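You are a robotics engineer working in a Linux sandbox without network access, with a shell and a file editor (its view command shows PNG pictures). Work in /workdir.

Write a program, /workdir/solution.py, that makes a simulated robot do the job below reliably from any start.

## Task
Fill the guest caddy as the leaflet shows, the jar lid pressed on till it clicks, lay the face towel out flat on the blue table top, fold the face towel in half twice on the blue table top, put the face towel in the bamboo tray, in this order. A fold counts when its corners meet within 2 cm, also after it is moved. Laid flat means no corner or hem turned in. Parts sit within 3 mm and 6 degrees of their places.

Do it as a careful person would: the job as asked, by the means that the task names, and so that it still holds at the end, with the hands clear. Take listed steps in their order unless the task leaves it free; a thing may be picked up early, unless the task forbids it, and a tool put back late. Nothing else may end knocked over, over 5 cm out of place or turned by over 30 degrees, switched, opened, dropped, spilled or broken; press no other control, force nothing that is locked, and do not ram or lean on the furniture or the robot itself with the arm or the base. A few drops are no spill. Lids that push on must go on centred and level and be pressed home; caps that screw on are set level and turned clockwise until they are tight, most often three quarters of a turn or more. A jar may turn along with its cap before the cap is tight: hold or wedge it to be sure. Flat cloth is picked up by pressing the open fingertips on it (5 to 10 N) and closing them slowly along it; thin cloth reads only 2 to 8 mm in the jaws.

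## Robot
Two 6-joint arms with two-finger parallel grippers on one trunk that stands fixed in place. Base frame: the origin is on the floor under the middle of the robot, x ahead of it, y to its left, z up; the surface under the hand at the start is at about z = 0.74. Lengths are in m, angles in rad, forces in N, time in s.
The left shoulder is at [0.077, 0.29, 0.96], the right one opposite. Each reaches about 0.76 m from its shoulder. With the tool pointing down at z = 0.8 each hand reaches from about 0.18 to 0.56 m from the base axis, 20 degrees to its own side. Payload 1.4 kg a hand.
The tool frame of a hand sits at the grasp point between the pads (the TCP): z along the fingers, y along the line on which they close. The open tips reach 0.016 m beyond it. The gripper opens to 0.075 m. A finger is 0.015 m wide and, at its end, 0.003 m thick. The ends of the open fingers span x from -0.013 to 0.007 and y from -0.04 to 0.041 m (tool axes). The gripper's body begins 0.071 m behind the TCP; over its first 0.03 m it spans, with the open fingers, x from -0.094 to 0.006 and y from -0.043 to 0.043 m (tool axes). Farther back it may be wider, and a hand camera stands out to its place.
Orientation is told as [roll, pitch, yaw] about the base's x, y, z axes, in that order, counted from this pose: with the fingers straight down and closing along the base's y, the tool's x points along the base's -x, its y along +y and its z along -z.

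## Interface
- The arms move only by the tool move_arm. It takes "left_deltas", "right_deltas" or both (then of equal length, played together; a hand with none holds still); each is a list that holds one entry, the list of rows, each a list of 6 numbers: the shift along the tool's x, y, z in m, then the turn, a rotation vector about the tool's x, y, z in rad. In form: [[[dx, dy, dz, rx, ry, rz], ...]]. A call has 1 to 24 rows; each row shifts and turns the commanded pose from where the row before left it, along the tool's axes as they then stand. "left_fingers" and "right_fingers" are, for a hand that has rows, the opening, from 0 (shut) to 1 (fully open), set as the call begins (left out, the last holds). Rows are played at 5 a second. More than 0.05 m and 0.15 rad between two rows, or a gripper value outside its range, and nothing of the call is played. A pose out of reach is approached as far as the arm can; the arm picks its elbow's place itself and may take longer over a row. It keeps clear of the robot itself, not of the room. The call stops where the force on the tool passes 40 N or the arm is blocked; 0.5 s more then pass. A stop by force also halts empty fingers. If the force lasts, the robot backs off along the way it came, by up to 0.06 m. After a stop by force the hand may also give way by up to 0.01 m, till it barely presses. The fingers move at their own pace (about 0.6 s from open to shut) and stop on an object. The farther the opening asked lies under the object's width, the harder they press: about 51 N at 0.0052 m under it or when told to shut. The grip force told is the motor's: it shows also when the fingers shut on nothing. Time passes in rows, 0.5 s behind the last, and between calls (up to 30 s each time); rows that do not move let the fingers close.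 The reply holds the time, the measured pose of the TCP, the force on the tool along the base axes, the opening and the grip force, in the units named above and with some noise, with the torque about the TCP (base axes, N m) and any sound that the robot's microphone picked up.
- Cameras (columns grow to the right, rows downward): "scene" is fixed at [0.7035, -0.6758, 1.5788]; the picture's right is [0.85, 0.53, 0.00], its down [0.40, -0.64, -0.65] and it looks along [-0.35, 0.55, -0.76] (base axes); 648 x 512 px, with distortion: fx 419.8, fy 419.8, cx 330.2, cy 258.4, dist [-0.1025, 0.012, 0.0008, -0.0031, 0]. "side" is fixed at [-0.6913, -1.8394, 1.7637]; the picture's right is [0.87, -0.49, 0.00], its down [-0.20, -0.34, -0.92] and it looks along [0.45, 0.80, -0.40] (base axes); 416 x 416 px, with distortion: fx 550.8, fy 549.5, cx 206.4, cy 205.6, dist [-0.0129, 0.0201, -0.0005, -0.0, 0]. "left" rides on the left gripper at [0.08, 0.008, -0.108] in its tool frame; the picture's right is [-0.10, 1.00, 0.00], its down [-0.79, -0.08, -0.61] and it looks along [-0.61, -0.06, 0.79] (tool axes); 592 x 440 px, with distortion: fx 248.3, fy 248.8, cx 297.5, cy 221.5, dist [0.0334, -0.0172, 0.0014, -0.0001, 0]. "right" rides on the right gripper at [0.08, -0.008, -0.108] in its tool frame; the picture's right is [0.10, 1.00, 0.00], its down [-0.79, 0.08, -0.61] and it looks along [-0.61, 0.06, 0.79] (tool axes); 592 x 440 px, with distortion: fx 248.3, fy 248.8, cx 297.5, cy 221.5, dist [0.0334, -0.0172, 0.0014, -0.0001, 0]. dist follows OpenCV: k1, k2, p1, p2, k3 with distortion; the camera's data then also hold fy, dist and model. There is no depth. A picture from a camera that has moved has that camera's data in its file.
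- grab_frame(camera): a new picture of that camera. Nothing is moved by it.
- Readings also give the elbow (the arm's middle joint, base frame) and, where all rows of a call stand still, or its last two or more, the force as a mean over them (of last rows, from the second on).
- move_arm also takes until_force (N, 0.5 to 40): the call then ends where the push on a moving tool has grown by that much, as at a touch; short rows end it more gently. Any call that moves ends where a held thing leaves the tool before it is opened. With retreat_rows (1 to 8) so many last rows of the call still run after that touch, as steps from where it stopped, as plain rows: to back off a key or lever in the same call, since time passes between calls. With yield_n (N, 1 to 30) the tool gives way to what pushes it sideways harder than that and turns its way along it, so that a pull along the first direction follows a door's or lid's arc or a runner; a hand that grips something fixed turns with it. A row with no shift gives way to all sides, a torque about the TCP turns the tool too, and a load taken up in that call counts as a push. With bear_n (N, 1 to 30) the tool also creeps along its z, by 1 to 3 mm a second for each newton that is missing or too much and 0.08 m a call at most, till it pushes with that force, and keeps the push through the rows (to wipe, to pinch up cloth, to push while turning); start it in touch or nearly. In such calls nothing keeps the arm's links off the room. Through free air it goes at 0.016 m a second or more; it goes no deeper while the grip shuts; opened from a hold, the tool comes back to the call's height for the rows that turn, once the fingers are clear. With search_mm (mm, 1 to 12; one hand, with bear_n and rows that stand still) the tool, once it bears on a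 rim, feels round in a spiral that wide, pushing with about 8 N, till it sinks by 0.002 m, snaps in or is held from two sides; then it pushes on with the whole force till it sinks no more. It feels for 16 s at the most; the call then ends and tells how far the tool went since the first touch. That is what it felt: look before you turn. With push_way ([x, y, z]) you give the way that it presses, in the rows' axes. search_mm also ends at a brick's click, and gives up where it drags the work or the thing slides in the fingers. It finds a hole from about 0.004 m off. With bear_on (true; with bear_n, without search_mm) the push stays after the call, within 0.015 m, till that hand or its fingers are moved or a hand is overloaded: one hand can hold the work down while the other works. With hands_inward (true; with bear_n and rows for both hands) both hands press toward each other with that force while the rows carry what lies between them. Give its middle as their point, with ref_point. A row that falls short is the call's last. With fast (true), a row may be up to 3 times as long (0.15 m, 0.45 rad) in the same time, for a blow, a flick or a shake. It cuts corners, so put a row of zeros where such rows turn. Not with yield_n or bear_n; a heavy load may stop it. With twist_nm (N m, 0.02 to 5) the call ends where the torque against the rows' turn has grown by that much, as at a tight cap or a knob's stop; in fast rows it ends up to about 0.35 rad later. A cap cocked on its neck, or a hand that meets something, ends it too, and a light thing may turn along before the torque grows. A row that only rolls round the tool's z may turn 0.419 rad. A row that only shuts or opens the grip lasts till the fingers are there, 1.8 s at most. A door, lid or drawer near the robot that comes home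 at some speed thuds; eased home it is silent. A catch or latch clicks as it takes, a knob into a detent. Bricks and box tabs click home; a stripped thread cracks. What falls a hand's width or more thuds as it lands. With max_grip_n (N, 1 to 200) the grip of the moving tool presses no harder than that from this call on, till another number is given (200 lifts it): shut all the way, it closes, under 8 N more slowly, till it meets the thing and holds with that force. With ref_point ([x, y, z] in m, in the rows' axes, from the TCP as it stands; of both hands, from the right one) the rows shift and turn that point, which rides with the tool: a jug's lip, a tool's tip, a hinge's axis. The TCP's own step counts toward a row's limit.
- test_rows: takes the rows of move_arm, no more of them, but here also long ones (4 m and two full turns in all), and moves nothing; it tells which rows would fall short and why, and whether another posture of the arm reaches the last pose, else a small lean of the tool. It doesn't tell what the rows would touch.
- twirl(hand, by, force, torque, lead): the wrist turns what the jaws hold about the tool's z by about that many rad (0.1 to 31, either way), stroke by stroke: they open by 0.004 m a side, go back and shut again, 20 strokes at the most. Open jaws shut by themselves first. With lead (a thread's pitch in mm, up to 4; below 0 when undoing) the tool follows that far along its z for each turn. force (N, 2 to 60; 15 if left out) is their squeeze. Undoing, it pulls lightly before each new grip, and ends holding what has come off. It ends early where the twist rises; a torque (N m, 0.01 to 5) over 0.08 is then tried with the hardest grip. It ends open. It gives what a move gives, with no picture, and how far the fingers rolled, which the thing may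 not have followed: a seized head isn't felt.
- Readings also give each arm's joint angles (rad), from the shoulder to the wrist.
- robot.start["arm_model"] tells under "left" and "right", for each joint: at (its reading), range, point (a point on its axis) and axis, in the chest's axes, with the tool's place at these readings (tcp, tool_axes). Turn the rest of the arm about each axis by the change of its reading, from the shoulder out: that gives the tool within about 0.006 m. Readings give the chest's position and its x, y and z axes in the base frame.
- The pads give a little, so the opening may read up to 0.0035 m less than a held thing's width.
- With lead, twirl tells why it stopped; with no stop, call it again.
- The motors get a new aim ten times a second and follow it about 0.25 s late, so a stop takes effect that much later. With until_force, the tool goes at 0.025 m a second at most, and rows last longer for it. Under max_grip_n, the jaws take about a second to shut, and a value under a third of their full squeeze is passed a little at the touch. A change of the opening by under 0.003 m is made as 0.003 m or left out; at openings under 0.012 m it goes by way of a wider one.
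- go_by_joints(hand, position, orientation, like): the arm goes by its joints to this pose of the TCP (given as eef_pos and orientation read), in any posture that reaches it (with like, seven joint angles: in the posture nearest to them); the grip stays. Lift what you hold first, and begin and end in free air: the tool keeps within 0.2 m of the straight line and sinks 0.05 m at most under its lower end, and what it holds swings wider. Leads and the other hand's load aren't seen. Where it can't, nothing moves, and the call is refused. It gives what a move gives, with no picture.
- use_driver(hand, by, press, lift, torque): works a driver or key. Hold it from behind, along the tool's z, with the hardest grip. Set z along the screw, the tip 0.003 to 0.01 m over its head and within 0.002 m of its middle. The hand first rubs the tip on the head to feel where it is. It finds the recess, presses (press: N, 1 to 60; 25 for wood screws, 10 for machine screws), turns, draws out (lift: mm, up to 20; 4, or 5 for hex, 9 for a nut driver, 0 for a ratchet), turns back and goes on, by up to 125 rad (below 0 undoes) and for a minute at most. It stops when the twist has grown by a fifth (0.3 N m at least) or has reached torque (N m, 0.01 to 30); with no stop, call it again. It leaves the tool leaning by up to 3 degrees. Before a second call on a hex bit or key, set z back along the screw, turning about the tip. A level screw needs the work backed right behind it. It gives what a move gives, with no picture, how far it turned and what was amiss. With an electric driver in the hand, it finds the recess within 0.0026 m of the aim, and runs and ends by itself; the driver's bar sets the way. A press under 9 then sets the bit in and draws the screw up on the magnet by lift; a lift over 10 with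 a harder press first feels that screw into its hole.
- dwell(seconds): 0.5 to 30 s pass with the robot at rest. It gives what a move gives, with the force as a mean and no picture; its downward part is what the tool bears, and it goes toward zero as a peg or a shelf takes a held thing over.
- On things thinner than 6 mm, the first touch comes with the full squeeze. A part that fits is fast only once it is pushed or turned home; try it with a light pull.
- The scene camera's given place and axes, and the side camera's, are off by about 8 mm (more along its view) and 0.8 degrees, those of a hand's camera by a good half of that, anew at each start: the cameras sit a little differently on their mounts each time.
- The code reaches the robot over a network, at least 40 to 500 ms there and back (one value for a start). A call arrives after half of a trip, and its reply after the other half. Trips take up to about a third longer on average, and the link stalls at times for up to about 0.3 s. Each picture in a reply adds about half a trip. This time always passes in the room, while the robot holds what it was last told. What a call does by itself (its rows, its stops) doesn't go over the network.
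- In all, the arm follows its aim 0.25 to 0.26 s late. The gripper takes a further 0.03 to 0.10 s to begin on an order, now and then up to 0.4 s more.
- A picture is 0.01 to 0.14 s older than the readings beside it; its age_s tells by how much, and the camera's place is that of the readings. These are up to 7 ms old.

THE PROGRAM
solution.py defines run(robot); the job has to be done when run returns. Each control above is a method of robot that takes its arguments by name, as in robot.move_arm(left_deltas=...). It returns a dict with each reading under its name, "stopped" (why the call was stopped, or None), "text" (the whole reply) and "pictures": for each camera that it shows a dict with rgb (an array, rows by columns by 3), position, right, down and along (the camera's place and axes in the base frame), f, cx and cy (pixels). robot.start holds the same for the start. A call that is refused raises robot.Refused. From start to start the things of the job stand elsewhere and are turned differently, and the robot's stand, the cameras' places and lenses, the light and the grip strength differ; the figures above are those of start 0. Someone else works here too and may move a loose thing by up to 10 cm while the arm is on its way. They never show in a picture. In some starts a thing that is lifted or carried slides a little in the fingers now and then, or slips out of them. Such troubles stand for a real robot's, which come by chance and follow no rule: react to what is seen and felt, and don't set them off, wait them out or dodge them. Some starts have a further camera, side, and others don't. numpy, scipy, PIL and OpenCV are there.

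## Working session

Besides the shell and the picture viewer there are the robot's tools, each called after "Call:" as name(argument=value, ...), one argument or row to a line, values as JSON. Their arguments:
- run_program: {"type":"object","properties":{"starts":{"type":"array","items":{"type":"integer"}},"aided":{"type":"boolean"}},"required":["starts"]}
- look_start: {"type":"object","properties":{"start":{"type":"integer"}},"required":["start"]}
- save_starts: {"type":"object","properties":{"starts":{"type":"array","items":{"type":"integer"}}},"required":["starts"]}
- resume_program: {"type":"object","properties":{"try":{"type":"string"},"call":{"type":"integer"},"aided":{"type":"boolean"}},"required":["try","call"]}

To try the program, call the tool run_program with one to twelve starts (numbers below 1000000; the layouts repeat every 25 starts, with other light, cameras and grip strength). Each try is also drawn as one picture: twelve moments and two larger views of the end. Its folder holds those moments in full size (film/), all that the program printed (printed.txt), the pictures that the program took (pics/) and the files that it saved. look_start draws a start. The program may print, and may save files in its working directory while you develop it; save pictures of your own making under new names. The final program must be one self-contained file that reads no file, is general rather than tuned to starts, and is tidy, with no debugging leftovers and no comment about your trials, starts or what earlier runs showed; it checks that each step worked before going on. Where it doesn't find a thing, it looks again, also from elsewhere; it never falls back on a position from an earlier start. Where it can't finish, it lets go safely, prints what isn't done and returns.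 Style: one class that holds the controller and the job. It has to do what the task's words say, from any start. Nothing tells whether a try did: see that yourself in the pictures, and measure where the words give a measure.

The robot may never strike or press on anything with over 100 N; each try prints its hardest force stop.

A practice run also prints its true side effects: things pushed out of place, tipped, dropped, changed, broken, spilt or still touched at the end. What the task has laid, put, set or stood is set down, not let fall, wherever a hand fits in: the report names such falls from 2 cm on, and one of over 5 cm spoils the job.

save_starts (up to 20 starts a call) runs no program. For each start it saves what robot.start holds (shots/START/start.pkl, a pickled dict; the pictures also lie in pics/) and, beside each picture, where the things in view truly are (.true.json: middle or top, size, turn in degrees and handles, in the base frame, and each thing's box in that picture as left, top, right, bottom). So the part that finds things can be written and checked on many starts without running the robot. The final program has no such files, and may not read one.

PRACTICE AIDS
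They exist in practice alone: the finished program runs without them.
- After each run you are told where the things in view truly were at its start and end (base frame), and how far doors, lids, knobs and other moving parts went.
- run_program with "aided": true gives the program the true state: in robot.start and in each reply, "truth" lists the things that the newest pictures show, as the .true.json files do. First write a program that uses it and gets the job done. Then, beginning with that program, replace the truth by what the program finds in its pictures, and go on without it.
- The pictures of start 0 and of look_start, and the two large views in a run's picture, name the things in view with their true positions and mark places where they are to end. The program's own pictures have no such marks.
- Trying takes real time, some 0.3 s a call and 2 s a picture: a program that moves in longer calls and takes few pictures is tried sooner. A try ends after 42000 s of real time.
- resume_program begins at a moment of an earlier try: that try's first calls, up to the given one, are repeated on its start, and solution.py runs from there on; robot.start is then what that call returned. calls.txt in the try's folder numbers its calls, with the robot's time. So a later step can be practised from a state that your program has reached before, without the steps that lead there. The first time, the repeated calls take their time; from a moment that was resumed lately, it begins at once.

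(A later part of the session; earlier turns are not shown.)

Call:
run_program(
  starts=[803,805,807,812,813,814,817,819,820,822,823,824],
  aided=true,
)

```text
start 803: the program ran to its end; ended at 1667 s after 837 calls; force stops 0; side effects: none; picture: runs/081_start803/film.png
truly, at the start (base frame, m): tooth mug middle [0.283, 0.421, 0.782], turned 94.0 degrees; balm jar middle [0.324, 0.348, 0.767], turned 14.0 degrees; soap dish middle [0.31, 0.159, 0.753], turned -7.0 degrees; lotion bottle middle [0.242, 0.086, 0.784], turned -118.0 degrees; guest soap middle [0.23, 0.29, 0.751], turned 10.0 degrees; jar lid middle [0.292, 0.515, 0.747], turned 51.0 degrees; face towel middle [0.388, 0.011, 0.76], its own corners [[0.429, 0.119, 0.743], [0.445, -0.023, 0.743], [0.453, -0.076, 0.749], [0.249, 0.05, 0.748]], 35% lying open; blue table top top [0.53, 0.03, 0.74], turned -90.0 degrees; bamboo tray top [0.355, -0.32, 0.745], turned -90.0 degrees; guest caddy middle [0.43, 0.34, 0.751], turned -90.0 degrees; leaflet middle [0.617, 0.28, 0.873], turned -95.0 degrees; bamboo tray middle [0.355, -0.32, 0.751], turned -90.0 degrees
truly, at the end (base frame, m): tooth mug middle [0.43, 0.433, 0.79], turned 131.0 degrees; balm jar middle [0.429, 0.374, 0.775], turned 4.0 degrees; soap dish middle [0.43, 0.31, 0.761], turned -90.0 degrees; lotion bottle middle [0.43, 0.246, 0.792], turned -98.0 degrees; guest soap middle [0.432, 0.309, 0.775], turned 90.0 degrees; jar lid middle [0.429, 0.374, 0.802], turned 19.0 degrees; face towel middle [0.362, -0.317, 0.757], its own corners [[0.307, -0.387, 0.769], [0.293, -0.39, 0.767], [0.293, -0.383, 0.752], [0.297, -0.374, 0.748]], 27% lying open; blue table top top [0.53, 0.03, 0.74], turned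 -90.0 degrees; bamboo tray top [0.355, -0.32, 0.745], turned -90.0 degrees; bamboo tray middle [0.355, -0.32, 0.751], turned -90.0 degrees; guest caddy middle [0.43, 0.34, 0.751], turned -90.0 degrees; leaflet middle [0.617, 0.28, 0.873], turned -95.0 degrees
Towel: the towel is too close to the tray's rim
Towel: missed the towel
The job is done.

start 805: the program ran to its end; ended at 1618 s after 862 calls; force stops 0; side effects: none; picture: runs/081_start805/film.png
truly, at the start (base frame, m): tooth mug middle [0.503, 0.474, 0.782], turned 108.0 degrees; balm jar middle [0.438, 0.261, 0.767], turned 117.0 degrees; soap dish middle [0.465, 0.056, 0.753], turned 84.0 degrees; lotion bottle middle [0.424, 0.136, 0.784], turned 97.0 degrees; guest soap middle [0.595, 0.512, 0.751], turned 34.0 degrees; jar lid middle [0.36, 0.222, 0.747], turned -13.0 degrees; face towel middle [0.608, -0.051, 0.761], its own corners [[0.676, 0.053, 0.743], [0.651, -0.097, 0.743], [0.648, -0.15, 0.746], [0.486, 0.02, 0.748]], 33% lying open; blue table top top [0.68, -0.02, 0.74], turned -90.0 degrees; bamboo tray top [0.505, -0.37, 0.745], turned -90.0 degrees; guest caddy middle [0.58, 0.29, 0.751], turned -90.0 degrees
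truly, at the end (base frame, m): tooth mug middle [0.579, 0.384, 0.79], turned 119.0 degrees; balm jar middle [0.581, 0.324, 0.775], turned 116.0 degrees; soap dish middle [0.579, 0.259, 0.761], turned 90.0 degrees; lotion bottle middle [0.579, 0.197, 0.792], turned 99.0 degrees; guest soap middle [0.58, 0.258, 0.775], turned 91.0 degrees; jar lid middle [0.581, 0.324, 0.802], turned -9.0 degrees; face towel middle [0.42, -0.059, 0.749], its own corners [[0.356, -0.176, 0.748], [0.542, -0.2, 0.745], [0.499, -0.099, 0.743], [0.343, 0.093, 0.777]], 56% lying open; blue table top top [0.68, -0.02, 0.74], turned -90.0 degrees; bamboo tray top [0.505, -0.37, 0.745], turned -90.0 degrees; bamboo tray middle [0.505, -0.37, 0.751], turned -90.0 degrees; guest caddy middle [0.58, 0.29, 0.751], turned -90.0 degrees
Towel: the towel is not where it was seen
                                            ^^^^^^^^^^^^^^^^^^^^^^^^^^
SystemError: limit

start 807: the program ran to its end; ended at 1657 s after 783 calls; force stops 0; side effects: none; picture: runs/081_start807/film.png
truly, at the start (base frame, m): tooth mug middle [0.402, 0.377, 0.782], turned 29.0 degrees; balm jar middle [0.385, 0.21, 0.767], turned -111.0 degrees; soap dish middle [0.301, 0.107, 0.753], turned -19.0 degrees; lotion bottle middle [0.39, 0.053, 0.784], turned 155.0 degrees; guest soap middle [0.266, 0.241, 0.751], turned -28.0 degrees; jar lid middle [0.286, 0.332, 0.747], turned 150.0 degrees; face towel middle [0.444, -0.266, 0.759], its own corners [[0.523, -0.179, 0.743], [0.472, -0.318, 0.743], [0.454, -0.372, 0.747], [0.342, -0.162, 0.749]], 35% lying open; blue table top top [0.58, -0.17, 0.74], turned -90.0 degrees; bamboo tray top [0.405, -0.52, 0.745], turned -90.0 degrees; bamboo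 tray middle [0.405, -0.52, 0.751], turned -90.0 degrees; guest caddy middle [0.48, 0.14, 0.751], turned -90.0 degrees
truly, at the end (base frame, m): tooth mug middle [0.479, 0.234, 0.79], turned -15.0 degrees; balm jar middle [0.479, 0.174, 0.775], turned -134.0 degrees; soap dish middle [0.48, 0.109, 0.761], turned 90.0 degrees; lotion bottle middle [0.481, 0.045, 0.792], turned 149.0 degrees; guest soap middle [0.481, 0.109, 0.775], turned -91.0 degrees; jar lid middle [0.479, 0.174, 0.802], turned -177.0 degrees; face towel middle [0.357, -0.176, 0.747], its own corners [[0.262, -0.073, 0.748], [0.453, -0.022, 0.743], [0.521, -0.285, 0.747], [0.315, -0.319, 0.758]], 73% lying open; blue table top top [0.58, -0.17, 0.74], turned -90.0 degrees; bamboo tray top [0.405, -0.52, 0.745], turned -90.0 degrees; bamboo tray middle [0.405, -0.52, 0.751], turned -90.0 degrees; guest caddy middle [0.48, 0.14, 0.751], turned -90.0 degrees
                                            ^^^^^^^^^^^^^^^^^^^^^^^^^^
SystemError: limit

start 812: the program ran to its end; ended at 1742 s after 923 calls; force stops 0; side effects: none; picture: runs/081_start812/film.png
truly, at the start (base frame, m): tooth mug middle [0.352, 0.337, 0.782], turned 45.0 degrees; balm jar middle [0.351, 0.466, 0.767], turned 78.0 degrees; soap dish middle [0.39, 0.111, 0.753], turned -121.0 degrees; lotion bottle middle [0.352, 0.252, 0.784], turned -18.0 degrees; guest soap middle [0.258, 0.302, 0.751], turned -134.0 degrees; jar lid middle [0.4, 0.546, 0.747], turned -27.0 degrees; face towel middle [0.514, -0.058, 0.759], its own corners [[0.514, 0.051, 0.743], [0.569, -0.082, 0.743], [0.575, -0.148, 0.743], [0.378, -0.017, 0.748]], 36% lying open; blue table top top [0.58, 0.03, 0.74], turned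 -90.0 degrees; bamboo tray top [0.405, -0.32, 0.745], turned -90.0 degrees; guest caddy middle [0.48, 0.34, 0.751], turned -90.0 degrees; bamboo tray middle [0.405, -0.32, 0.751], turned -90.0 degrees
truly, at the end (base frame, m): tooth mug middle [0.479, 0.434, 0.79], turned 92.0 degrees; balm jar middle [0.48, 0.374, 0.775], turned 36.0 degrees; soap dish middle [0.48, 0.31, 0.761], turned -90.0 degrees; lotion bottle middle [0.488, 0.26, 0.795], turned -19.0 degrees; guest soap middle [0.48, 0.308, 0.775], turned -90.0 degrees; jar lid middle [0.48, 0.374, 0.802], turned -30.0 degrees; face towel middle [0.422, -0.037, 0.752], its own corners [[0.474, -0.087, 0.743], [0.517, 0.117, 0.744], [0.44, -0.079, 0.743], [0.396, -0.199, 0.743]], 50% lying open; blue table top top [0.58, 0.03, 0.74], turned -90.0 degrees; bamboo tray top [0.405, -0.32, 0.745], turned -90.0 degrees; bamboo tray middle [0.405, -0.32, 0.751], turned -90.0 degrees; guest caddy middle [0.48, 0.34, 0.751], turned -90.0 degrees
Towel: the towel is not where it was seen
Towel: the left hand cannot reach [0.577 0.012 0.814]
Towel: stopped in row 11 (left hand): the held thing left the tool; the commanded pose is now the measured one
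Towel: missed the towel
                                            ^^^^^^^^^^^^^^^^^^^^^^^^^^
SystemError: limit

start 813: the program ran to its end; ended at 1680 s after 819 calls; force stops 0; side effects: none; picture: runs/081_start813/film.png
truly, at the start (base frame, m): tooth mug middle [0.324, 0.387, 0.782], turned 64.0 degrees; balm jar middle [0.423, 0.213, 0.767], turned 89.0 degrees; soap dish middle [0.433, 0.011, 0.753], turned 79.0 degrees; lotion bottle middle [0.351, 0.266, 0.784], turned -51.0 degrees; guest soap middle [0.356, 0.103, 0.751], turned -124.0 degrees; jar lid middle [0.433, 0.373, 0.747], turned -72.0 degrees; face towel middle [0.496, -0.106, 0.761], its own corners [[0.577, -0.013, 0.743], [0.526, -0.155, 0.743], [0.507, -0.21, 0.746], [0.392, -0.011, 0.754]], 33% lying open; blue table top top [0.63, -0.07, 0.74], turned -90.0 degrees; bamboo tray top [0.455, -0.42, 0.745], turned -90.0 degrees; guest caddy middle [0.53, 0.24, 0.751], turned -90.0 degrees
truly, at the end (base frame, m): tooth mug middle [0.531, 0.333, 0.79], turned 13.0 degrees; balm jar middle [0.53, 0.274, 0.775], turned 88.0 degrees; soap dish middle [0.529, 0.209, 0.761], turned 90.0 degrees; lotion bottle middle [0.529, 0.146, 0.792], turned -51.0 degrees; guest soap middle [0.531, 0.209, 0.775], turned -91.0 degrees; jar lid middle [0.53, 0.274, 0.802], turned -74.0 degrees; face towel middle [0.425, -0.219, 0.751], its own corners [[0.473, -0.248, 0.752], [0.315, -0.272, 0.751], [0.538, -0.243, 0.758], [0.418, -0.178, 0.743]], 41% lying open; blue table top top [0.63, -0.07, 0.74], turned -90.0 degrees; bamboo tray top [0.455, -0.42, 0.745], turned -90.0 degrees; bamboo tray middle [0.455, -0.42, 0.751], turned -90.0 degrees; guest caddy middle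 [0.53, 0.24, 0.751], turned -90.0 degrees; leaflet middle [0.721, 0.12, 0.873], turned -90.0 degrees
Towel: stopped in row 15 (right hand): the held thing left the tool; the commanded pose is now the measured one
Towel: the towel is not where it was seen
                                            ^^^^^^^^^^^^^^^^^^^^^^^^^^
SystemError: limit

start 814: the program ran to its end; ended at 1608 s after 712 calls; force stops 0; side effects: none; picture: runs/081_start814/film.png
truly, at the start (base frame, m): tooth mug middle [0.526, 0.366, 0.782], turned -93.0 degrees; balm jar middle [0.424, 0.162, 0.767], turned -160.0 degrees; soap dish middle [0.408, 0.074, 0.753], turned -96.0 degrees; lotion bottle middle [0.392, -0.122, 0.784], turned -141.0 degrees; guest soap middle [0.427, 0.244, 0.751], turned -62.0 degrees; jar lid middle [0.303, 0.202, 0.747], turned -13.0 degrees; face towel middle [0.551, -0.247, 0.762], its own corners [[0.617, -0.15, 0.743], [0.588, -0.293, 0.743], [0.582, -0.344, 0.747], [0.439, -0.16, 0.749]], 33% lying open; blue table top top [0.63, -0.17, 0.74], turned -90.0 degrees; bamboo tray top [0.455, -0.52, 0.745], turned -90.0 degrees; guest caddy middle [0.53, 0.14, 0.751], turned -90.0 degrees
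truly, at the end (base frame, m): tooth mug middle [0.53, 0.235, 0.79], turned -132.0 degrees; balm jar middle [0.53, 0.174, 0.775], turned -165.0 degrees; soap dish middle [0.531, 0.11, 0.761], turned -90.0 degrees; lotion bottle middle [0.529, 0.047, 0.792], turned -127.0 degrees; guest soap middle [0.529, 0.109, 0.775], turned -89.0 degrees; jar lid middle [0.53, 0.174, 0.802], turned 18.0 degrees; face towel middle [0.441, -0.197, 0.743], its own corners [[0.292, -0.053, 0.747], [0.586, -0.047, 0.743], [0.588, -0.346, 0.743], [0.3, -0.338, 0.756]], 100% lying open; blue table top top [0.63, -0.17, 0.74], turned -90.0 degrees; bamboo tray top [0.455, -0.52, 0.745], turned -90.0 degrees; bamboo tray middle [0.455, -0.52, 0.751], turned -90.0 degrees; guest caddy middle [0.53, 0.14, 0.751], turned -90.0 degrees
Towel: the towel is not where it was seen
Towel: stopped in row 24 (left hand): the held thing left the tool; the commanded pose is now the measured one
                                            ^^^^^^^^^^^^^^^^^^^^^^^^^^
SystemError: limit

start 817: the program ran to its end; ended at 1625 s after 822 calls; force stops 0; side effects: none; picture: runs/081_start817/film.png
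truly, at the start (base frame, m): tooth mug middle [0.318, 0.429, 0.782], turned 77.0 degrees; balm jar middle [0.219, 0.012, 0.767], turned 111.0 degrees; soap dish middle [0.4, 0.019, 0.753], turned 29.0 degrees; lotion bottle middle [0.276, 0.305, 0.784], turned 39.0 degrees; guest soap middle [0.273, 0.158, 0.751], turned -150.0 degrees; jar lid middle [0.206, 0.251, 0.747], turned 155.0 degrees; face towel middle [0.491, -0.131, 0.761], its own corners [[0.516, -0.013, 0.743], [0.539, -0.163, 0.743], [0.546, -0.219, 0.748], [0.359, -0.08, 0.748]], 33% lying open; blue table top top [0.53, -0.07, 0.74], turned -90.0 degrees; bamboo tray top [0.355, -0.42, 0.745], turned -90.0 degrees; guest caddy middle [0.43, 0.24, 0.751], turned -90.0 degrees; leaflet middle [0.617, 0.292, 0.873], turned -96.0 degrees; bamboo tray middle [0.355, -0.42, 0.751], turned -90.0 degrees
truly, at the end (base frame, m): tooth mug middle [0.43, 0.333, 0.79], turned 22.0 degrees; balm jar middle [0.429, 0.274, 0.775], turned 103.0 degrees; soap dish middle [0.429, 0.209, 0.761], turned 90.0 degrees; lotion bottle middle [0.43, 0.145, 0.792], turned 27.0 degrees; guest soap middle [0.429, 0.209, 0.775], turned -89.0 degrees; jar lid middle [0.429, 0.274, 0.802], turned -97.0 degrees; face towel middle [0.425, -0.173, 0.752], its own corners [[0.552, -0.116, 0.743], [0.431, -0.024, 0.752], [0.483, -0.228, 0.743], [0.426, -0.281, 0.763]], 41% lying open; blue table top top [0.53, -0.07, 0.74], turned -90.0 degrees; bamboo tray top [0.355, -0.421, 0.745], turned -90.0 degrees; bamboo tray middle [0.355, -0.421, 0.751], turned -90.0 degrees; guest caddy middle [0.43, 0.24, 0.751], turned -90.0 degrees; leaflet middle [0.617, 0.292, 0.873], turned -96.0 degrees
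Towel: the towel is not where it was seen
Towel: stopped in row 17 (left hand): the held thing left the tool; the commanded pose is now the measured one
                                            ^^^^^^^^^^^^^^^^^^^^^^^^^^
SystemError: limit

start 819: the program ran to its end; ended at 1611 s after 770 calls; force stops 0; side effects: none; picture: runs/081_start819/film.png
truly, at the start (base frame, m): tooth mug middle [0.393, 0.108, 0.782], turned -100.0 degrees; balm jar middle [0.497, -0.1, 0.767], turned -79.0 degrees; soap dish middle [0.46, 0.018, 0.753], turned -122.0 degrees; lotion bottle middle [0.432, -0.077, 0.784], turned 73.0 degrees; guest soap middle [0.36, 0.19, 0.751], turned 4.0 degrees; jar lid middle [0.371, 0.323, 0.747], turned 70.0 degrees; face towel middle [0.562, -0.273, 0.76], its own corners [[0.584, -0.156, 0.743], [0.615, -0.299, 0.743], [0.628, -0.35, 0.747], [0.421, -0.234, 0.747]], 34% lying open; blue table top top [0.68, -0.17, 0.74], turned -90.0 degrees; bamboo tray top [0.505, -0.52, 0.745], turned -90.0 degrees; bamboo tray middle [0.505, -0.52, 0.751], turned -90.0 degrees
truly, at the end (base frame, m): tooth mug middle [0.581, 0.234, 0.79], turned -99.0 degrees; balm jar middle [0.581, 0.174, 0.775], turned -62.0 degrees; soap dish middle [0.58, 0.11, 0.761], turned -90.0 degrees; lotion bottle middle [0.58, 0.047, 0.792], turned 81.0 degrees; guest soap middle [0.582, 0.11, 0.775], turned 91.0 degrees; jar lid middle [0.581, 0.174, 0.802], turned 64.0 degrees; face towel middle [0.427, -0.185, 0.744], its own corners [[0.345, -0.331, 0.754], [0.318, -0.042, 0.767], [0.558, -0.029, 0.743], [0.575, -0.327, 0.746]], 88% lying open; blue table top top [0.68, -0.17, 0.74], turned -90.0 degrees; bamboo tray top [0.505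, -0.52, 0.745], turned -90.0 degrees; bamboo tray middle [0.505, -0.52, 0.751], turned -90.0 degrees; guest caddy middle [0.58, 0.14, 0.751], turned -90.0 degrees
Towel: missed the towel
Towel: missed the towel
                                            ^^^^^^^^^^^^^^^^^^^^^^^^^^
SystemError: limit

start 820: the program ran to its end; ended at 1231 s after 625 calls; force stops 0; side effects: none; picture: runs/081_start820/film.png
truly, at the start (base frame, m): tooth mug middle [0.396, 0.48, 0.782], turned 78.0 degrees; balm jar middle [0.297, 0.269, 0.767], turned -46.0 degrees; soap dish middle [0.277, 0.061, 0.753], turned 148.0 degrees; lotion bottle middle [0.303, 0.159, 0.784], turned -59.0 degrees; guest soap middle [0.235, 0.339, 0.751], turned 100.0 degrees; jar lid middle [0.274, 0.459, 0.747], turned -105.0 degrees; face towel middle [0.35, -0.113, 0.761], its own corners [[0.384, 0.002, 0.743], [0.405, -0.148, 0.743], [0.409, -0.201, 0.747], [0.215, -0.067, 0.746]], 34% lying open; blue table top top [0.53, -0.02, 0.74], turned -90.0 degrees; bamboo tray top [0.355, -0.37, 0.745], turned -90.0 degrees; guest caddy middle [0.43, 0.29, 0.751], turned -90.0 degrees; bamboo tray middle [0.355, -0.37, 0.751], turned -90.0 degrees
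truly, at the end (base frame, m): tooth mug middle [0.429, 0.385, 0.79], turned 29.0 degrees; balm jar middle [0.429, 0.325, 0.775], turned -68.0 degrees; soap dish middle [0.43, 0.261, 0.761], turned 90.0 degrees; lotion bottle middle [0.43, 0.197, 0.792], turned -43.0 degrees; guest soap middle [0.428, 0.26, 0.775], turned 93.0 degrees; jar lid middle [0.429, 0.325, 0.802], turned -172.0 degrees; face towel middle [0.362, -0.373, 0.759], its own corners [[0.293, -0.436, 0.748], [0.283, -0.432, 0.751], [0.296, -0.437, 0.765], [0.297, -0.419, 0.748]], 27% lying open; blue table top top [0.53, -0.02, 0.74], turned -90.0 degrees; bamboo tray top [0.355, -0.37, 0.745], turned -90.0 degrees; bamboo tray middle [0.355, -0.37, 0.751], turned -90.0 degrees; guest caddy middle [0.43, 0.291, 0.751], turned -90.0 degrees
The job is done.

start 822: the program ran to its end; ended at 418 s after 289 calls; force stops 0; side effects: none; picture: runs/081_start822/film.png
truly, at the start (base frame, m): tooth mug middle [0.509, 0.397, 0.782], turned -149.0 degrees; balm jar middle [0.465, 0.228, 0.767], turned -82.0 degrees; soap dish middle [0.382, 0.166, 0.753], turned -118.0 degrees; lotion bottle middle [0.409, -0.054, 0.784], turned -62.0 degrees; guest soap middle [0.451, 0.303, 0.751], turned -56.0 degrees; jar lid middle [0.359, 0.295, 0.747], turned 161.0 degrees; face towel middle [0.512, -0.163, 0.761], its own corners [[0.564, -0.047, 0.743], [0.557, -0.204, 0.743], [0.56, -0.257, 0.744], [0.383, -0.108, 0.749]], 33% lying open; blue table top top [0.68, -0.12, 0.74], turned -90.0 degrees; bamboo tray top [0.505, -0.47, 0.745], turned -90.0 degrees
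truly, at the end (base frame, m): tooth mug middle [0.509, 0.397, 0.782], turned -149.0 degrees; balm jar middle [0.466, 0.227, 0.767], turned -82.0 degrees; soap dish middle [0.581, 0.16, 0.761], turned -90.0 degrees; lotion bottle middle [0.409, -0.054, 0.784], turned -62.0 degrees; guest soap middle [0.433, 0.292, 0.758], turned 88.0 degrees; jar lid middle [0.359, 0.295, 0.747], turned 161.0 degrees; face towel middle [0.512, -0.163, 0.761], its own corners [[0.564, -0.047, 0.743], [0.557, -0.204, 0.743], [0.56, -0.257, 0.744], [0.383, -0.108, 0.749]], 33% lying open; blue table top top [0.68, -0.12, 0.74], turned -90.0 degrees; bamboo tray top [0.505, -0.47, 0.745], turned -90.0 degrees; bamboo tray middle [0.505, -0.47, 0.751], turned -90.0 degrees; guest caddy middle [0.58, 0.19, 0.751], turned -90.0 degrees
Caddy: stopped in row 6 (left hand): the held thing left the tool; the commanded pose is now the measured one
Caddy: the soap is not as it seemed
Caddy: the soap is not as it seemed
Caddy: the soap is not as it seemed
Caddy: the soap is not as it seemed
Caddy: the soap is not as it seemed
Caddy: the soap is not as it seemed
Caddy: the soap is not as it seemed
Caddy: the soap is not between the fingers
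Caddy: the soap is not as it seemed
Caddy: the soap is not between the fingers
Caddy: the soap is not as it seemed
Giving up: the soap is not in its seat.  Not done: put the soap in its place; put the jar in its place; put the lid in its place; put the bottle in its place; put the mug in its place; fold the towel and put it in the tray

start 823: the program ran to its end; ended at 1748 s after 743 calls; force stops 0; side effects: none; picture: runs/081_start823/film.png
truly, at the start (base frame, m): tooth mug middle [0.376, 0.398, 0.782], turned -104.0 degrees; balm jar middle [0.207, 0.099, 0.767], turned 23.0 degrees; soap dish middle [0.405, -0.006, 0.753], turned -135.0 degrees; lotion bottle middle [0.281, 0.302, 0.784], turned -114.0 degrees; guest soap middle [0.31, 0.192, 0.751], turned 73.0 degrees; jar lid middle [0.282, 0.04, 0.747], turned -13.0 degrees; face towel middle [0.404, -0.139, 0.761], its own corners [[0.449, -0.019, 0.743], [0.454, -0.175, 0.743], [0.46, -0.23, 0.745], [0.272, -0.093, 0.749]], 34% lying open; blue table top top [0.53, -0.12, 0.74], turned -90.0 degrees; bamboo tray top [0.355, -0.47, 0.745], turned -90.0 degrees; guest caddy middle [0.43, 0.19, 0.751], turned -90.0 degrees; leaflet middle [0.657, 0.205, 0.873], turned -75.0 degrees; bamboo tray middle [0.355, -0.47, 0.751], turned -90.0 degrees
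truly, at the end (base frame, m): tooth mug middle [0.429, 0.283, 0.79], turned -147.0 degrees; balm jar middle [0.429, 0.223, 0.775], turned 99.0 degrees; soap dish middle [0.429, 0.16, 0.761], turned -90.0 degrees; lotion bottle middle [0.43, 0.096, 0.792], turned -130.0 degrees; guest soap middle [0.428, 0.16, 0.775], turned 90.0 degrees; jar lid middle [0.429, 0.223, 0.802], turned 14.0 degrees; face towel middle [0.359, -0.475, 0.757], its own corners [[0.297, -0.545, 0.764], [0.283, -0.54, 0.758], [0.289, -0.539, 0.753], [0.293, -0.533, 0.748]], 27% lying open; blue table top top [0.53, -0.12, 0.74], turned -90.0 degrees; bamboo tray top [0.355, -0.47, 0.745], turned -90.0 degrees; bamboo tray middle [0.355, -0.47, 0.751], turned -90.0 degrees; guest caddy middle [0.43, 0.19, 0.751], turned -90.0 degrees
The job is done.

start 824: the program ran to its end; ended at 1628 s after 827 calls; force stops 0; side effects: none; picture: runs/081_start824/film.png
truly, at the start (base frame, m): tooth mug middle [0.432, 0.334, 0.782], turned -23.0 degrees; balm jar middle [0.434, -0.021, 0.767], turned 84.0 degrees; soap dish middle [0.46, 0.108, 0.753], turned -26.0 degrees; lotion bottle middle [0.368, -0.064, 0.784], turned -61.0 degrees; guest soap middle [0.43, 0.415, 0.751], turned 65.0 degrees; jar lid middle [0.456, 0.208, 0.747], turned -148.0 degrees; face towel middle [0.57, -0.198, 0.762], its own corners [[0.581, -0.084, 0.743], [0.625, -0.225, 0.743], [0.641, -0.28, 0.748], [0.435, -0.161, 0.748]], 34% lying open; blue table top top [0.68, -0.12, 0.74], turned -90.0 degrees; bamboo tray top [0.505, -0.47, 0.745], turned -90.0 degrees
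truly, at the end (base frame, m): tooth mug middle [0.58, 0.284, 0.79], turned -54.0 degrees; balm jar middle [0.581, 0.224, 0.775], turned 71.0 degrees; soap dish middle [0.58, 0.158, 0.761], turned -90.0 degrees; lotion bottle middle [0.578, 0.096, 0.792], turned -41.0 degrees; guest soap middle [0.579, 0.158, 0.775], turned 90.0 degrees; jar lid middle [0.581, 0.224, 0.802], turned -154.0 degrees; face towel middle [0.449, -0.143, 0.754], its own corners [[0.457, -0.229, 0.778], [0.515, -0.218, 0.78], [0.469, 0.041, 0.743], [0.545, -0.058, 0.75]], 43% lying open; blue table top top [0.68, -0.12, 0.74], turned -90.0 degrees; bamboo tray top [0.505, -0.47, 0.745], turned -90.0 degrees; bamboo tray middle [0.505, -0.47, 0.751], turned -90.0 degrees; guest caddy middle [0.58, 0.19, 0.751], turned -90.0 degrees
Towel: the towel is not where it was seen
Towel: missed the towel
                                            ^^^^^^^^^^^^^^^^^^^^^^^^^^
SystemError: limit
```

```bash
cd /workdir/dev; ./seq.sh 081 | cut -c1-900
```

```text
803: lay@177(0.37) lay@206(0.74) ! tug@222(0.74) down@225(0.74) down@251(0.43) tug@252(0.43) lay@277(0.7) lay@316(0.77) down@340(0.44) tug@341(0.44) lay@369(0.97) lay@398(1.0) f1@428(31,31,8,8) f2@452(w25) down@473(0.46) tug@474(0.46) lay@496(0.58) lay@519(1.0) f1@546(7,7,9,9) f2@570(w26) down@589(0.42) tug@590(0.42) lay@614(0.75) lay@645(0.99) lay@672(0.97) lay@700(1.0) ! f1@721(243,243,285,285) down@724(0.95) lay@749(1.0) f1@777(7,7,9,9) f2@800(w17) tray@825(w16) END(w16) 
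805: down@199(0.34) tug@200(0.34) down@224(0.38) tug@225(0.38) lay@249(0.75) lay@274(1.0) f1@299(14,14,22,22) down@324(0.39) tug@325(0.39) lay@348(0.52) lay@372(1.0) lay@397(0.98) ! lay@422(0.97) down@425(0.97) lay@461(1.0) lay@499(0.86) down@523(0.47) tug@524(0.47) lay@546(0.54) lay@574(0.85) lay@600(0.85) lay@627(0.98) lay@654(0.86) lay@682(1.0) f1@709(9,9,6,6) f2@735(w19) down@754(0.45) tug@755(0.45) lay@787(1.0) lay@817(0.71) down@839(0.5) tug@840(0.5) lay@862(0.56) 
807: lay@161(0.99) lay@186(1.0) lay@209(1.0) f1@236(5,9,9,5) f2@258(w39) down@278(0.59) tug@279(0.59) lay@301(0.93) lay@325(1.0) lay@354(0.99) lay@383(0.99) down@408(0.37) tug@409(0.37) lay@436(0.37) lay@464(0.47) lay@506(0.33) down@528(0.28) tug@529(0.28) lay@558(0.8) lay@586(1.0) lay@613(0.99) f1@639(9,9,9,9) f2@662(w17) tray@689(w17) down@711(0.4) tug@712(0.4) down@734(0.45) tug@735(0.45) lay@783(0.73) 
812: ! lay@143(0.36) down@146(0.36) down@166(0.48) tug@167(0.48) lay@204(0.59) lay@228(0.66) lay@268(0.35) ! tug@279(0.35) down@282(0.35) down@306(0.45) tug@307(0.45) lay@332(0.53) lay@359(0.77) lay@386(1.0) f1@413(4,4,6,6) f2@435(w17) tray@460(w18) down@482(0.39) tug@483(0.39) ! lay@507(0.21) down@511(0.25) ! lay@557(0.29) down@560(0.29) down@583(0.47) tug@584(0.47) lay@609(0.46) lay@640(0.97) lay@668(1.0) f1@697(20,16,16,20) down@736(0.36) tug@737(0.36) lay@766(0.5) lay@794(0.47) lay@819(0.87) lay@845(1.0) f1@874(7,7,2,2) f2@897(w30) down@922(0.5) tug@923(0.5) 
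813: lay@149(1.0) lay@177(0.96) lay@204(0.82) lay@228(0.82) lay@252(0.88) lay@287(0.57) lay@313(0.88) lay@352(0.42) lay@375(0.48) lay@403(0.41) lay@427(0.35) down@453(0.42) tug@454(0.42) lay@481(0.36) lay@510(0.8) lay@534(0.81) ! lay@556(0.18) down@560(0.31) lay@599(0.51) down@621(0.59) tug@622(0.59) lay@648(0.97) lay@678(0.87) lay@704(0.98) ! lay@715(0.98) down@718(0.98) lay@747(0.89) lay@819(0.41) 
814: lay@174(0.99) f1@201(13,11,11,13) f2@225(w30) down@245(0.49) tug@246(0.49) ! lay@256(0.49) down@259(0.49) lay@282(0.53) lay@312(0.99) f1@337(8,8,10,10) f2@362(w20) tray@387(w23) down@410(0.48) tug@411(0.48) lay@437(0.63) lay@463(1.0) f1@489(5,12,12,5) f2@515(w38) down@536(0.52) tug@537(0.52) lay@561(0.55) lay@589(0.58) ! lay@613(0.19) down@617(0.26) down@641(0.36) tug@642(0.36) down@662(0.31) tug@663(0.31) lay@688(0.51) lay@712(1.0) 
817: down@150(0.43) tug@151(0.43) lay@172(0.99) f1@196(7,13,13,7) f2@219(w24) down@242(0.48) tug@243(0.48) down@267(0.41) tug@268(0.41) ! lay@278(0.41) down@281(0.41) down@314(0.41) tug@315(0.41) down@337(0.32) tug@338(0.32) lay@363(0.39) lay@387(0.84) ! lay@408(0.14) down@412(0.28) down@435(0.51) tug@436(0.51) lay@457(0.73) lay@484(0.98) f1@510(9,9,6,6) f2@533(w24) down@554(0.32) tug@555(0.32) down@577(0.29) tug@578(0.29) down@605(0.35) tug@606(0.35) lay@653(0.39) lay@680(0.55) lay@708(0.76) lay@735(1.0) f1@761(10,10,3,3) f2@784(w20) down@821(0.41) tug@822(0.41) 
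819: down@152(0.82) tug@153(0.82) lay@178(1.0) f1@204(8,11,11,8) f2@230(w37) down@250(0.55) tug@251(0.55) down@273(0.47) tug@274(0.47) lay@299(0.96) lay@327(0.96) lay@355(0.83) lay@383(0.83) lay@418(0.85) lay@446(0.53) lay@473(1.0) ! f1@497(248,288,288,248) down@500(0.95) lay@521(1.0) ! f1@542(227,289,289,227) down@545(0.93) lay@566(0.69) lay@587(0.59) lay@618(1.0) f1@644(15,6,6,15) f2@671(w42) down@691(0.57) tug@692(0.57) down@714(0.5) tug@715(0.5) lay@742(0.64) lay@770(0.88) 
820: lay@170(0.34) down@197(0.36) tug@198(0.36) down@219(0.43) tug@220(0.43) lay@244(0.99) lay@271(1.0) f1@300(6,6,8,8) f2@320(w17) tray@346(w20) down@366(0.4) tug@367(0.4) lay@398(0.62) lay@449(0.37) down@469(0.24) tug@470(0.24) down@491(0.47) tug@492(0.47) lay@515(0.78) lay@538(1.0) f1@566(11,3,3,11) f2@588(w19) tray@613(w19) END(w19) 
822: END(w231) 
823: down@166(0.39) tug@167(0.39) lay@193(0.99) f1@220(9,13,13,9) down@242(0.39) tug@243(0.39) down@263(0.45) tug@264(0.45) down@288(0.48) tug@289(0.48) lay@317(0.62) lay@348(0.99) f1@379(7,13,13,7) f2@400(w38) down@420(0.52) tug@421(0.52) lay@449(0.54) lay@477(1.0) f1@505(8,12,12,8) f2@527(w19) down@548(0.37) tug@549(0.37) lay@573(0.6) lay@599(0.95) lay@627(0.99) lay@655(0.99) f1@684(0,0,8,8) f2@704(w15) tray@731(w15) END(w15) 
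824: down@176(0.43) tug@177(0.43) ! lay@187(0.43) down@190(0.43) down@213(0.43) tug@214(0.43) lay@241(0.48) lay@268(0.96) lay@291(1.0) f1@316(11,6,6,11) f2@338(w31) down@359(0.53) tug@360(0.53) lay@387(0.92) lay@413(0.97) lay@441(1.0) f1@464(9,9,9,9) f2@486(w23) down@506(0.43) tug@507(0.43) down@539(0.37) tug@540(0.37) lay@568(0.5) lay@598(1.0) lay@624(0.99) ! f1@643(284,256,256,284) down@646(0.95) lay@667(1.0) f1@690(16,12,12,16) down@712(0.4) tug@713(0.4) lay@737(0.42) lay@760(0.46) down@782(0.45) tug@783(0.45) lay@805(0.46) lay@827(0.43) 
```

```bash
cd /workdir/dev; python g4.py 081 | cut -c1-230; ./lg.sh 081 'PARTS' 330 | grep -v '^==' | head -30
```

```text
803@409 - sk -3 off[4,2]   j3.8,3.8 R[8,-1]    L[24,19]   |  j8.7 (25,[[10,6,6],[3,0,25]],[3,5,24,38]) g
803@529 - sk -5 off[-4,-3] j2.9,4.1 R[7,2]     L[8,3]     |  j4.1 (26,[[7,7,0],[1,13,26]],[3,10,16,24]) g26
803@711 - sk  2 off        j        R          L         
803@760 - sk -3 off[-3,0]  j3.8,3.8 R[9,-3]    L[7,-2]    |  j3.5 (17,[[9,9,1],[-3,-1,12]],[3,8,24,23]) g16 |  j9.9 (16,[[9,16,13],[-4,-4,10]],[3,7,22,24]) g16
805@281 - sk  0 off[3,2]   j3.5,3.9 R[4,14]    L[-17,15] 
805@692 - sk -4 off[-4,0]  j3.5,3.9 R[8,2]     L[6,-2]    |  j8.2 (19,[[7,-2,-10],[2,-15,1]],[3,8,27,25]) g20
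807@219 - sk  0 off[-1,-2] j3.7,4.4 R[7,6]     L[3,4]     |  j7.8 (39,[[6,8,5],[5,4,39]],[3,4,27,22]) g
807@620 - sk  4 off[5,-1]  j4.8,4.4 R[8,4]     L[-9,3]    |  j8.5 (17,[[7,6,5],[3,-5,12]],[3,8,31,25]) g19 |  j9.2 (17,[[7,11,14],[-1,-10,7]],[3,7,19,19]) g
812@396 - sk  1 off[1,0]   j3.9,3.9 R[3,1]     L[6,-1]    |  j3.9 (17,[[2,5,0],[0,0,16]],[3,9,17,23]) g16 |  j8.3 (18,[[6,14,15],[-9,-11,6]],[3,5,9,24]) g
812@681 - sk  3 off[4,-2]  j4.1,3.9 R[8,13]    L[-11,17] 
812@856 - sk  0 off[5,0]   j3.7,3.7 R[7,1]     L[2,0]     |  j4.2 (30,[[8,13,12],[1,11,28]],[3,8,15,21]) g29
814@184 - sk  7 off[0,0]   j3.9,3.9 R[9,7]     L[11,6]    |  j13.2 (30,[[9,0,-2],[7,-1,29]],[5,5,24,31]) g29
814@322 - sk  0 off[2,-3]  j3.6,3.9 R[9,4]     L[5,6]     |  j4.2 (20,[[9,6,6],[4,-2,18]],[3,4,16,21]) g20 |  j10.4 (23,[[7,2,7],[0,-6,16]],[3,7,12,22]) g26
814@473 - sk -2 off[-2,-1] j3.9,3.9 R[12,2]    L[5,1]     |  j4.5 (38,[[12,14,7],[5,-10,27]],[3,8,21,23]) g
817@182 - sk  0 off[-2,1]  j3.4,3.8 R[11,5]    L[6,3]     |  j6.5 (24,[[11,6,2],[5,-6,17]],[3,3,24,30]) g22
817@495 - sk -4 off[2,2]   j4.0,4.0 R[6,-6]    L[-1,-6]   |  j3.6 (24,[[6,10,-2],[-6,-13,7]],[3,9,13,33]) g22
817@742 - sk-11 off[2,1]   j4.0,3.6 R[10,-1]   L[1,3]     |  j4.0 (20,[[11,10,14],[-1,-5,14]],[3,9,14,27]) g
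819@188 - sk  5 off[3,0]   j4.1,4.4 R[6,9]     L[5,6]     |  j4.4 (37,[[6,5,5],[8,-10,27]],[3,5,22,21]) g
819@483 - sk 10 off        j        R          L         
819@531 - sk -1 off        j        R          L         
819@628 - sk -5 off[0,-2]  j4.4,4.1 R[15,2]    L[4,5]     |  j7.8 (42,[[15,16,10],[3,4,41]],[3,8,22,23]) g
820@282 - sk -2 off[-3,-4] j3.9,3.2 R[8,-3]    L[6,1]     |  j4.1 (17,[[8,5,-4],[-3,-7,8]],[3,9,20,22]) g15 |  j8.7 (20,[[7,9,11],[-8,-18,-4]],[3,9,18,22]) g
820@549 - sk -5 off[1,-4]  j4.6,4.4 R[11,0]    L[3,0]     |  j7.8 (19,[[11,3,1],[1,-10,9]],[3,8,14,20]) g19 |  j9.9 (19,[[17,13,18],[-4,-14,-1]],[3,3,6,20]) g15
823@203 - sk  2 off[-1,-1] j3.5,3.9 R[10,9]    L[-3,9]   
823@361 - sk 11 off[-4,1]  j4.4,3.9 R[11,6]    L[5,5]     |  j4.4 (38,[[11,11,4],[6,-13,24]],[3,9,20,22]) g
823@488 - sk -2 off[-4,-2] j4.4,4.6 R[8,-1]    L[12,-3]   |  j8.5 (19,[[8,3,-6],[-1,-9,8]],[3,8,17,21]) g21
823@665 - sk  0 off[0,-3]  j3.9,3.9 R[8,1]     L[0,0]     |  j7.8 (15,[[7,7,6],[1,-5,10]],[3,9,19,22]) g16 |  j9.2 (15,[[6,7,12],[-4,-10,4]],[3,8,13,19]) g16
824@298 - sk  4 off[2,3]   j3.8,2.9 R[2,6]     L[8,7]     |  j4.1 (31,[[3,-1,-11],[8,-8,21]],[3,9,23,25]) g
824@448 - sk  1 off[1,0]   j3.8,3.8 R[6,-7]    L[8,-5]    |  j3.6 (23,[[7,5,-3],[-7,1,14]],[3,9,22,23]) g22
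824@632 - sk -9 off        j        R          L         
824@674 - sk  2 off[5,2]   j3.4,4.1 R[-11,-12] L[6,-10]  
[145 213] PARTS ['dish [0.0,1.5,0.0] yaw 0 tilt 0','soap [2.0,0.5,0.0] yaw 0 tilt 0','jar [-1.0,0.5,0.0] yaw -86 tilt 0','lid [-1.0,0.5,-0.5] yaw -71 tilt 0','bottle [0.0,0.5,0.0] yaw -8 tilt 0','mug [0.0,-0.5,0.0] yaw 41 tilt 0']
[837 1667] PARTS ['dish [0.0,1.5,0.0] yaw 0 tilt 0','soap [2.0,0.5,0.0] yaw 0 tilt 0','jar [-1.0,0.5,0.0] yaw -86 tilt 0','lid [-1.0,0.5,-0.5] yaw -71 tilt 0','bottle [0.0,0.5,0.0] yaw -8 tilt 0','mug [0.0,-0.5,0.0] yaw 41 tilt 0']
[178 258] PARTS ['dish [-1.0,0.5,0.0] yaw 0 tilt 0','soap [0.0,-0.5,0.0] yaw 1 tilt 0','jar [1.0,0.5,0.0] yaw 26 tilt 0','lid [1.0,0.5,-0.5] yaw 81 tilt 0','bottle [-1.0,1.5,0.0] yaw 9 tilt 0','mug [-1.0,0.5,0.0] yaw 29 tilt 0']
    J.do_job(); rel(J,'END'); log('PARTS',[n + in_seat(J,n)[1:] for n in SEATS])
[136 217] PARTS ['dish [0.0,0.5,0.0] yaw 0 tilt 0','soap [1.0,0.5,0.0] yaw -1 tilt 0','jar [-1.0,0.5,0.0] yaw -44 tilt 0','lid [-1.0,0.5,-0.5] yaw -87 tilt 0','bottle [1.0,-0.5,0.0] yaw 59 tilt 0','mug [-1.0,0.5,0.0] yaw 75 tilt 0']
    J.do_job(); rel(J,'END'); log('PARTS',[n + in_seat(J,n)[1:] for n in SEATS])
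[133 201] PARTS ['dish [0.0,1.5,0.0] yaw 0 tilt 0','soap [0.0,-0.5,0.0] yaw 0 tilt 0','jar [0.0,0.5,0.0] yaw -54 tilt 0','lid [0.0,0.5,-0.5] yaw 60 tilt 0','bottle [0.0,0.5,0.0] yaw 74 tilt 0','mug [-1.0,0.5,0.0] yaw 2 tilt 0']
    J.do_job(); rel(J,'END'); log('PARTS',[n + in_seat(J,n)[1:] for n in SEATS])
[127 189] PARTS ['dish [-1.0,0.5,0.0] yaw 0 tilt 0','soap [1.0,0.5,0.0] yaw -1 tilt 0','jar [0.0,0.5,0.0] yaw -2 tilt 0','lid [0.0,0.5,-0.5] yaw 16 tilt 0','bottle [-1.0,0.5,0.0] yaw 39 tilt 0','mug [1.0,-0.5,0.0] yaw -77 tilt 0']
    J.do_job(); rel(J,'END'); log('PARTS',[n + in_seat(J,n)[1:] for n in SEATS])
[147 260] PARTS ['dish [1.0,1.5,0.0] yaw 0 tilt 0','soap [-1.0,0.5,0.0] yaw 1 tilt 0','jar [0.0,0.5,0.0] yaw -75 tilt 0','lid [0.0,0.5,-0.5] yaw -72 tilt 0','bottle [-1.0,1.5,0.0] yaw -37 tilt 0','mug [0.0,1.5,0.0] yaw -42 tilt 0']
    J.do_job(); rel(J,'END'); log('PARTS',[n + in_seat(J,n)[1:] for n in SEATS])
[121 201] PARTS ['dish [-1.0,0.5,0.0] yaw 0 tilt 0','soap [-1.0,0.5,0.0] yaw 1 tilt 0','jar [-1.0,0.5,0.0] yaw 13 tilt 0','lid [-1.0,0.5,-0.5] yaw -7 tilt 0','bottle [0.0,-0.5,0.0] yaw -63 tilt 0','mug [0.0,-0.5,0.0] yaw -68 tilt 0']
    J.do_job(); rel(J,'END'); log('PARTS',[n + in_seat(J,n)[1:] for n in SEATS])
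[132 202] PARTS ['dish [0.0,1.5,0.0] yaw 0 tilt 0','soap [2.0,1.5,0.0] yaw 1 tilt 0','jar [1.0,0.5,0.0] yaw 28 tilt 0','lid [1.0,0.5,-0.5] yaw -26 tilt 0','bottle [0.0,1.5,0.0] yaw -9 tilt 0','mug [1.0,0.5,0.0] yaw -9 tilt 0']
    J.do_job(); rel(J,'END'); log('PARTS',[n + in_seat(J,n)[1:] for n in SEATS])
[142 210] PARTS ['dish [0.0,1.5,0.0] yaw 0 tilt 0','soap [-2.0,0.5,0.0] yaw 3 tilt 0','jar [-1.0,0.5,0.0] yaw 22 tilt 0','lid [-1.0,0.5,-0.5] yaw -82 tilt 0','bottle [0.0,0.5,0.0] yaw 47 tilt 0','mug [-1.0,0.5,0.0] yaw -61 tilt 0']
[625 1231] PARTS ['dish [0.0,1.5,0.0] yaw 0 tilt 0','soap [-2.0,0.5,0.0] yaw 3 tilt 0','jar [-1.0,0.5,0.0] yaw 22 tilt 0','lid [-1.0,0.5,-0.5] yaw -82 tilt 0','bottle [0.0,0.5,0.0] yaw 47 tilt 0','mug [-1.0,0.5,0.0] yaw -61 tilt 0']
[289 418] PARTS ['dish [1.0,1.5,0.0] yaw 0 tilt 0','soap [-147.0,133.5,-24.0] yaw -2 tilt 90','jar [-114.0,3.5,-8.0] yaw 8 tilt 0','lid [-221.0,71.5,-54.5] yaw 71 tilt 0','bottle [-171.0,-149.5,-8.0] yaw 28 tilt 0','mug [-71.0,113.5,-8.0] yaw -59 tilt 0']
[142 263] PARTS ['dish [-1.0,1.5,0.0] yaw 0 tilt 0','soap [-2.0,1.5,0.0] yaw 0 tilt 0','jar [-1.0,-0.5,0.0] yaw 9 tilt 0','lid [-1.0,-0.5,-0.5] yaw -76 tilt 0','bottle [0.0,0.5,0.0] yaw -40 tilt 0','mug [-1.0,-0.5,0.0] yaw -57 tilt 0']
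[743 1747] PARTS ['dish [-1.0,1.5,0.0] yaw 0 tilt 0','soap [-2.0,1.5,0.0] yaw 0 tilt 0','jar [-1.0,-0.5,0.0] yaw 9 tilt 0','lid [-1.0,-0.5,-0.5] yaw -76 tilt 0','bottle [0.0,0.5,0.0] yaw -40 tilt 0','mug [-1.0,-0.5,0.0] yaw -57 tilt 0']
[155 237] PARTS ['dish [0.0,-0.5,0.0] yaw 0 tilt 0','soap [-1.0,-0.5,0.0] yaw 0 tilt 0','jar [1.0,0.5,0.0] yaw -19 tilt 0','lid [1.0,0.5,-0.5] yaw -64 tilt 0','bottle [-2.0,0.5,0.0] yaw 49 tilt 0','mug [0.0,0.5,0.0] yaw 36 tilt 0']
    J.do_job(); rel(J,'END'); log('PARTS',[n + in_seat(J,n)[1:] for n in SEATS])
```

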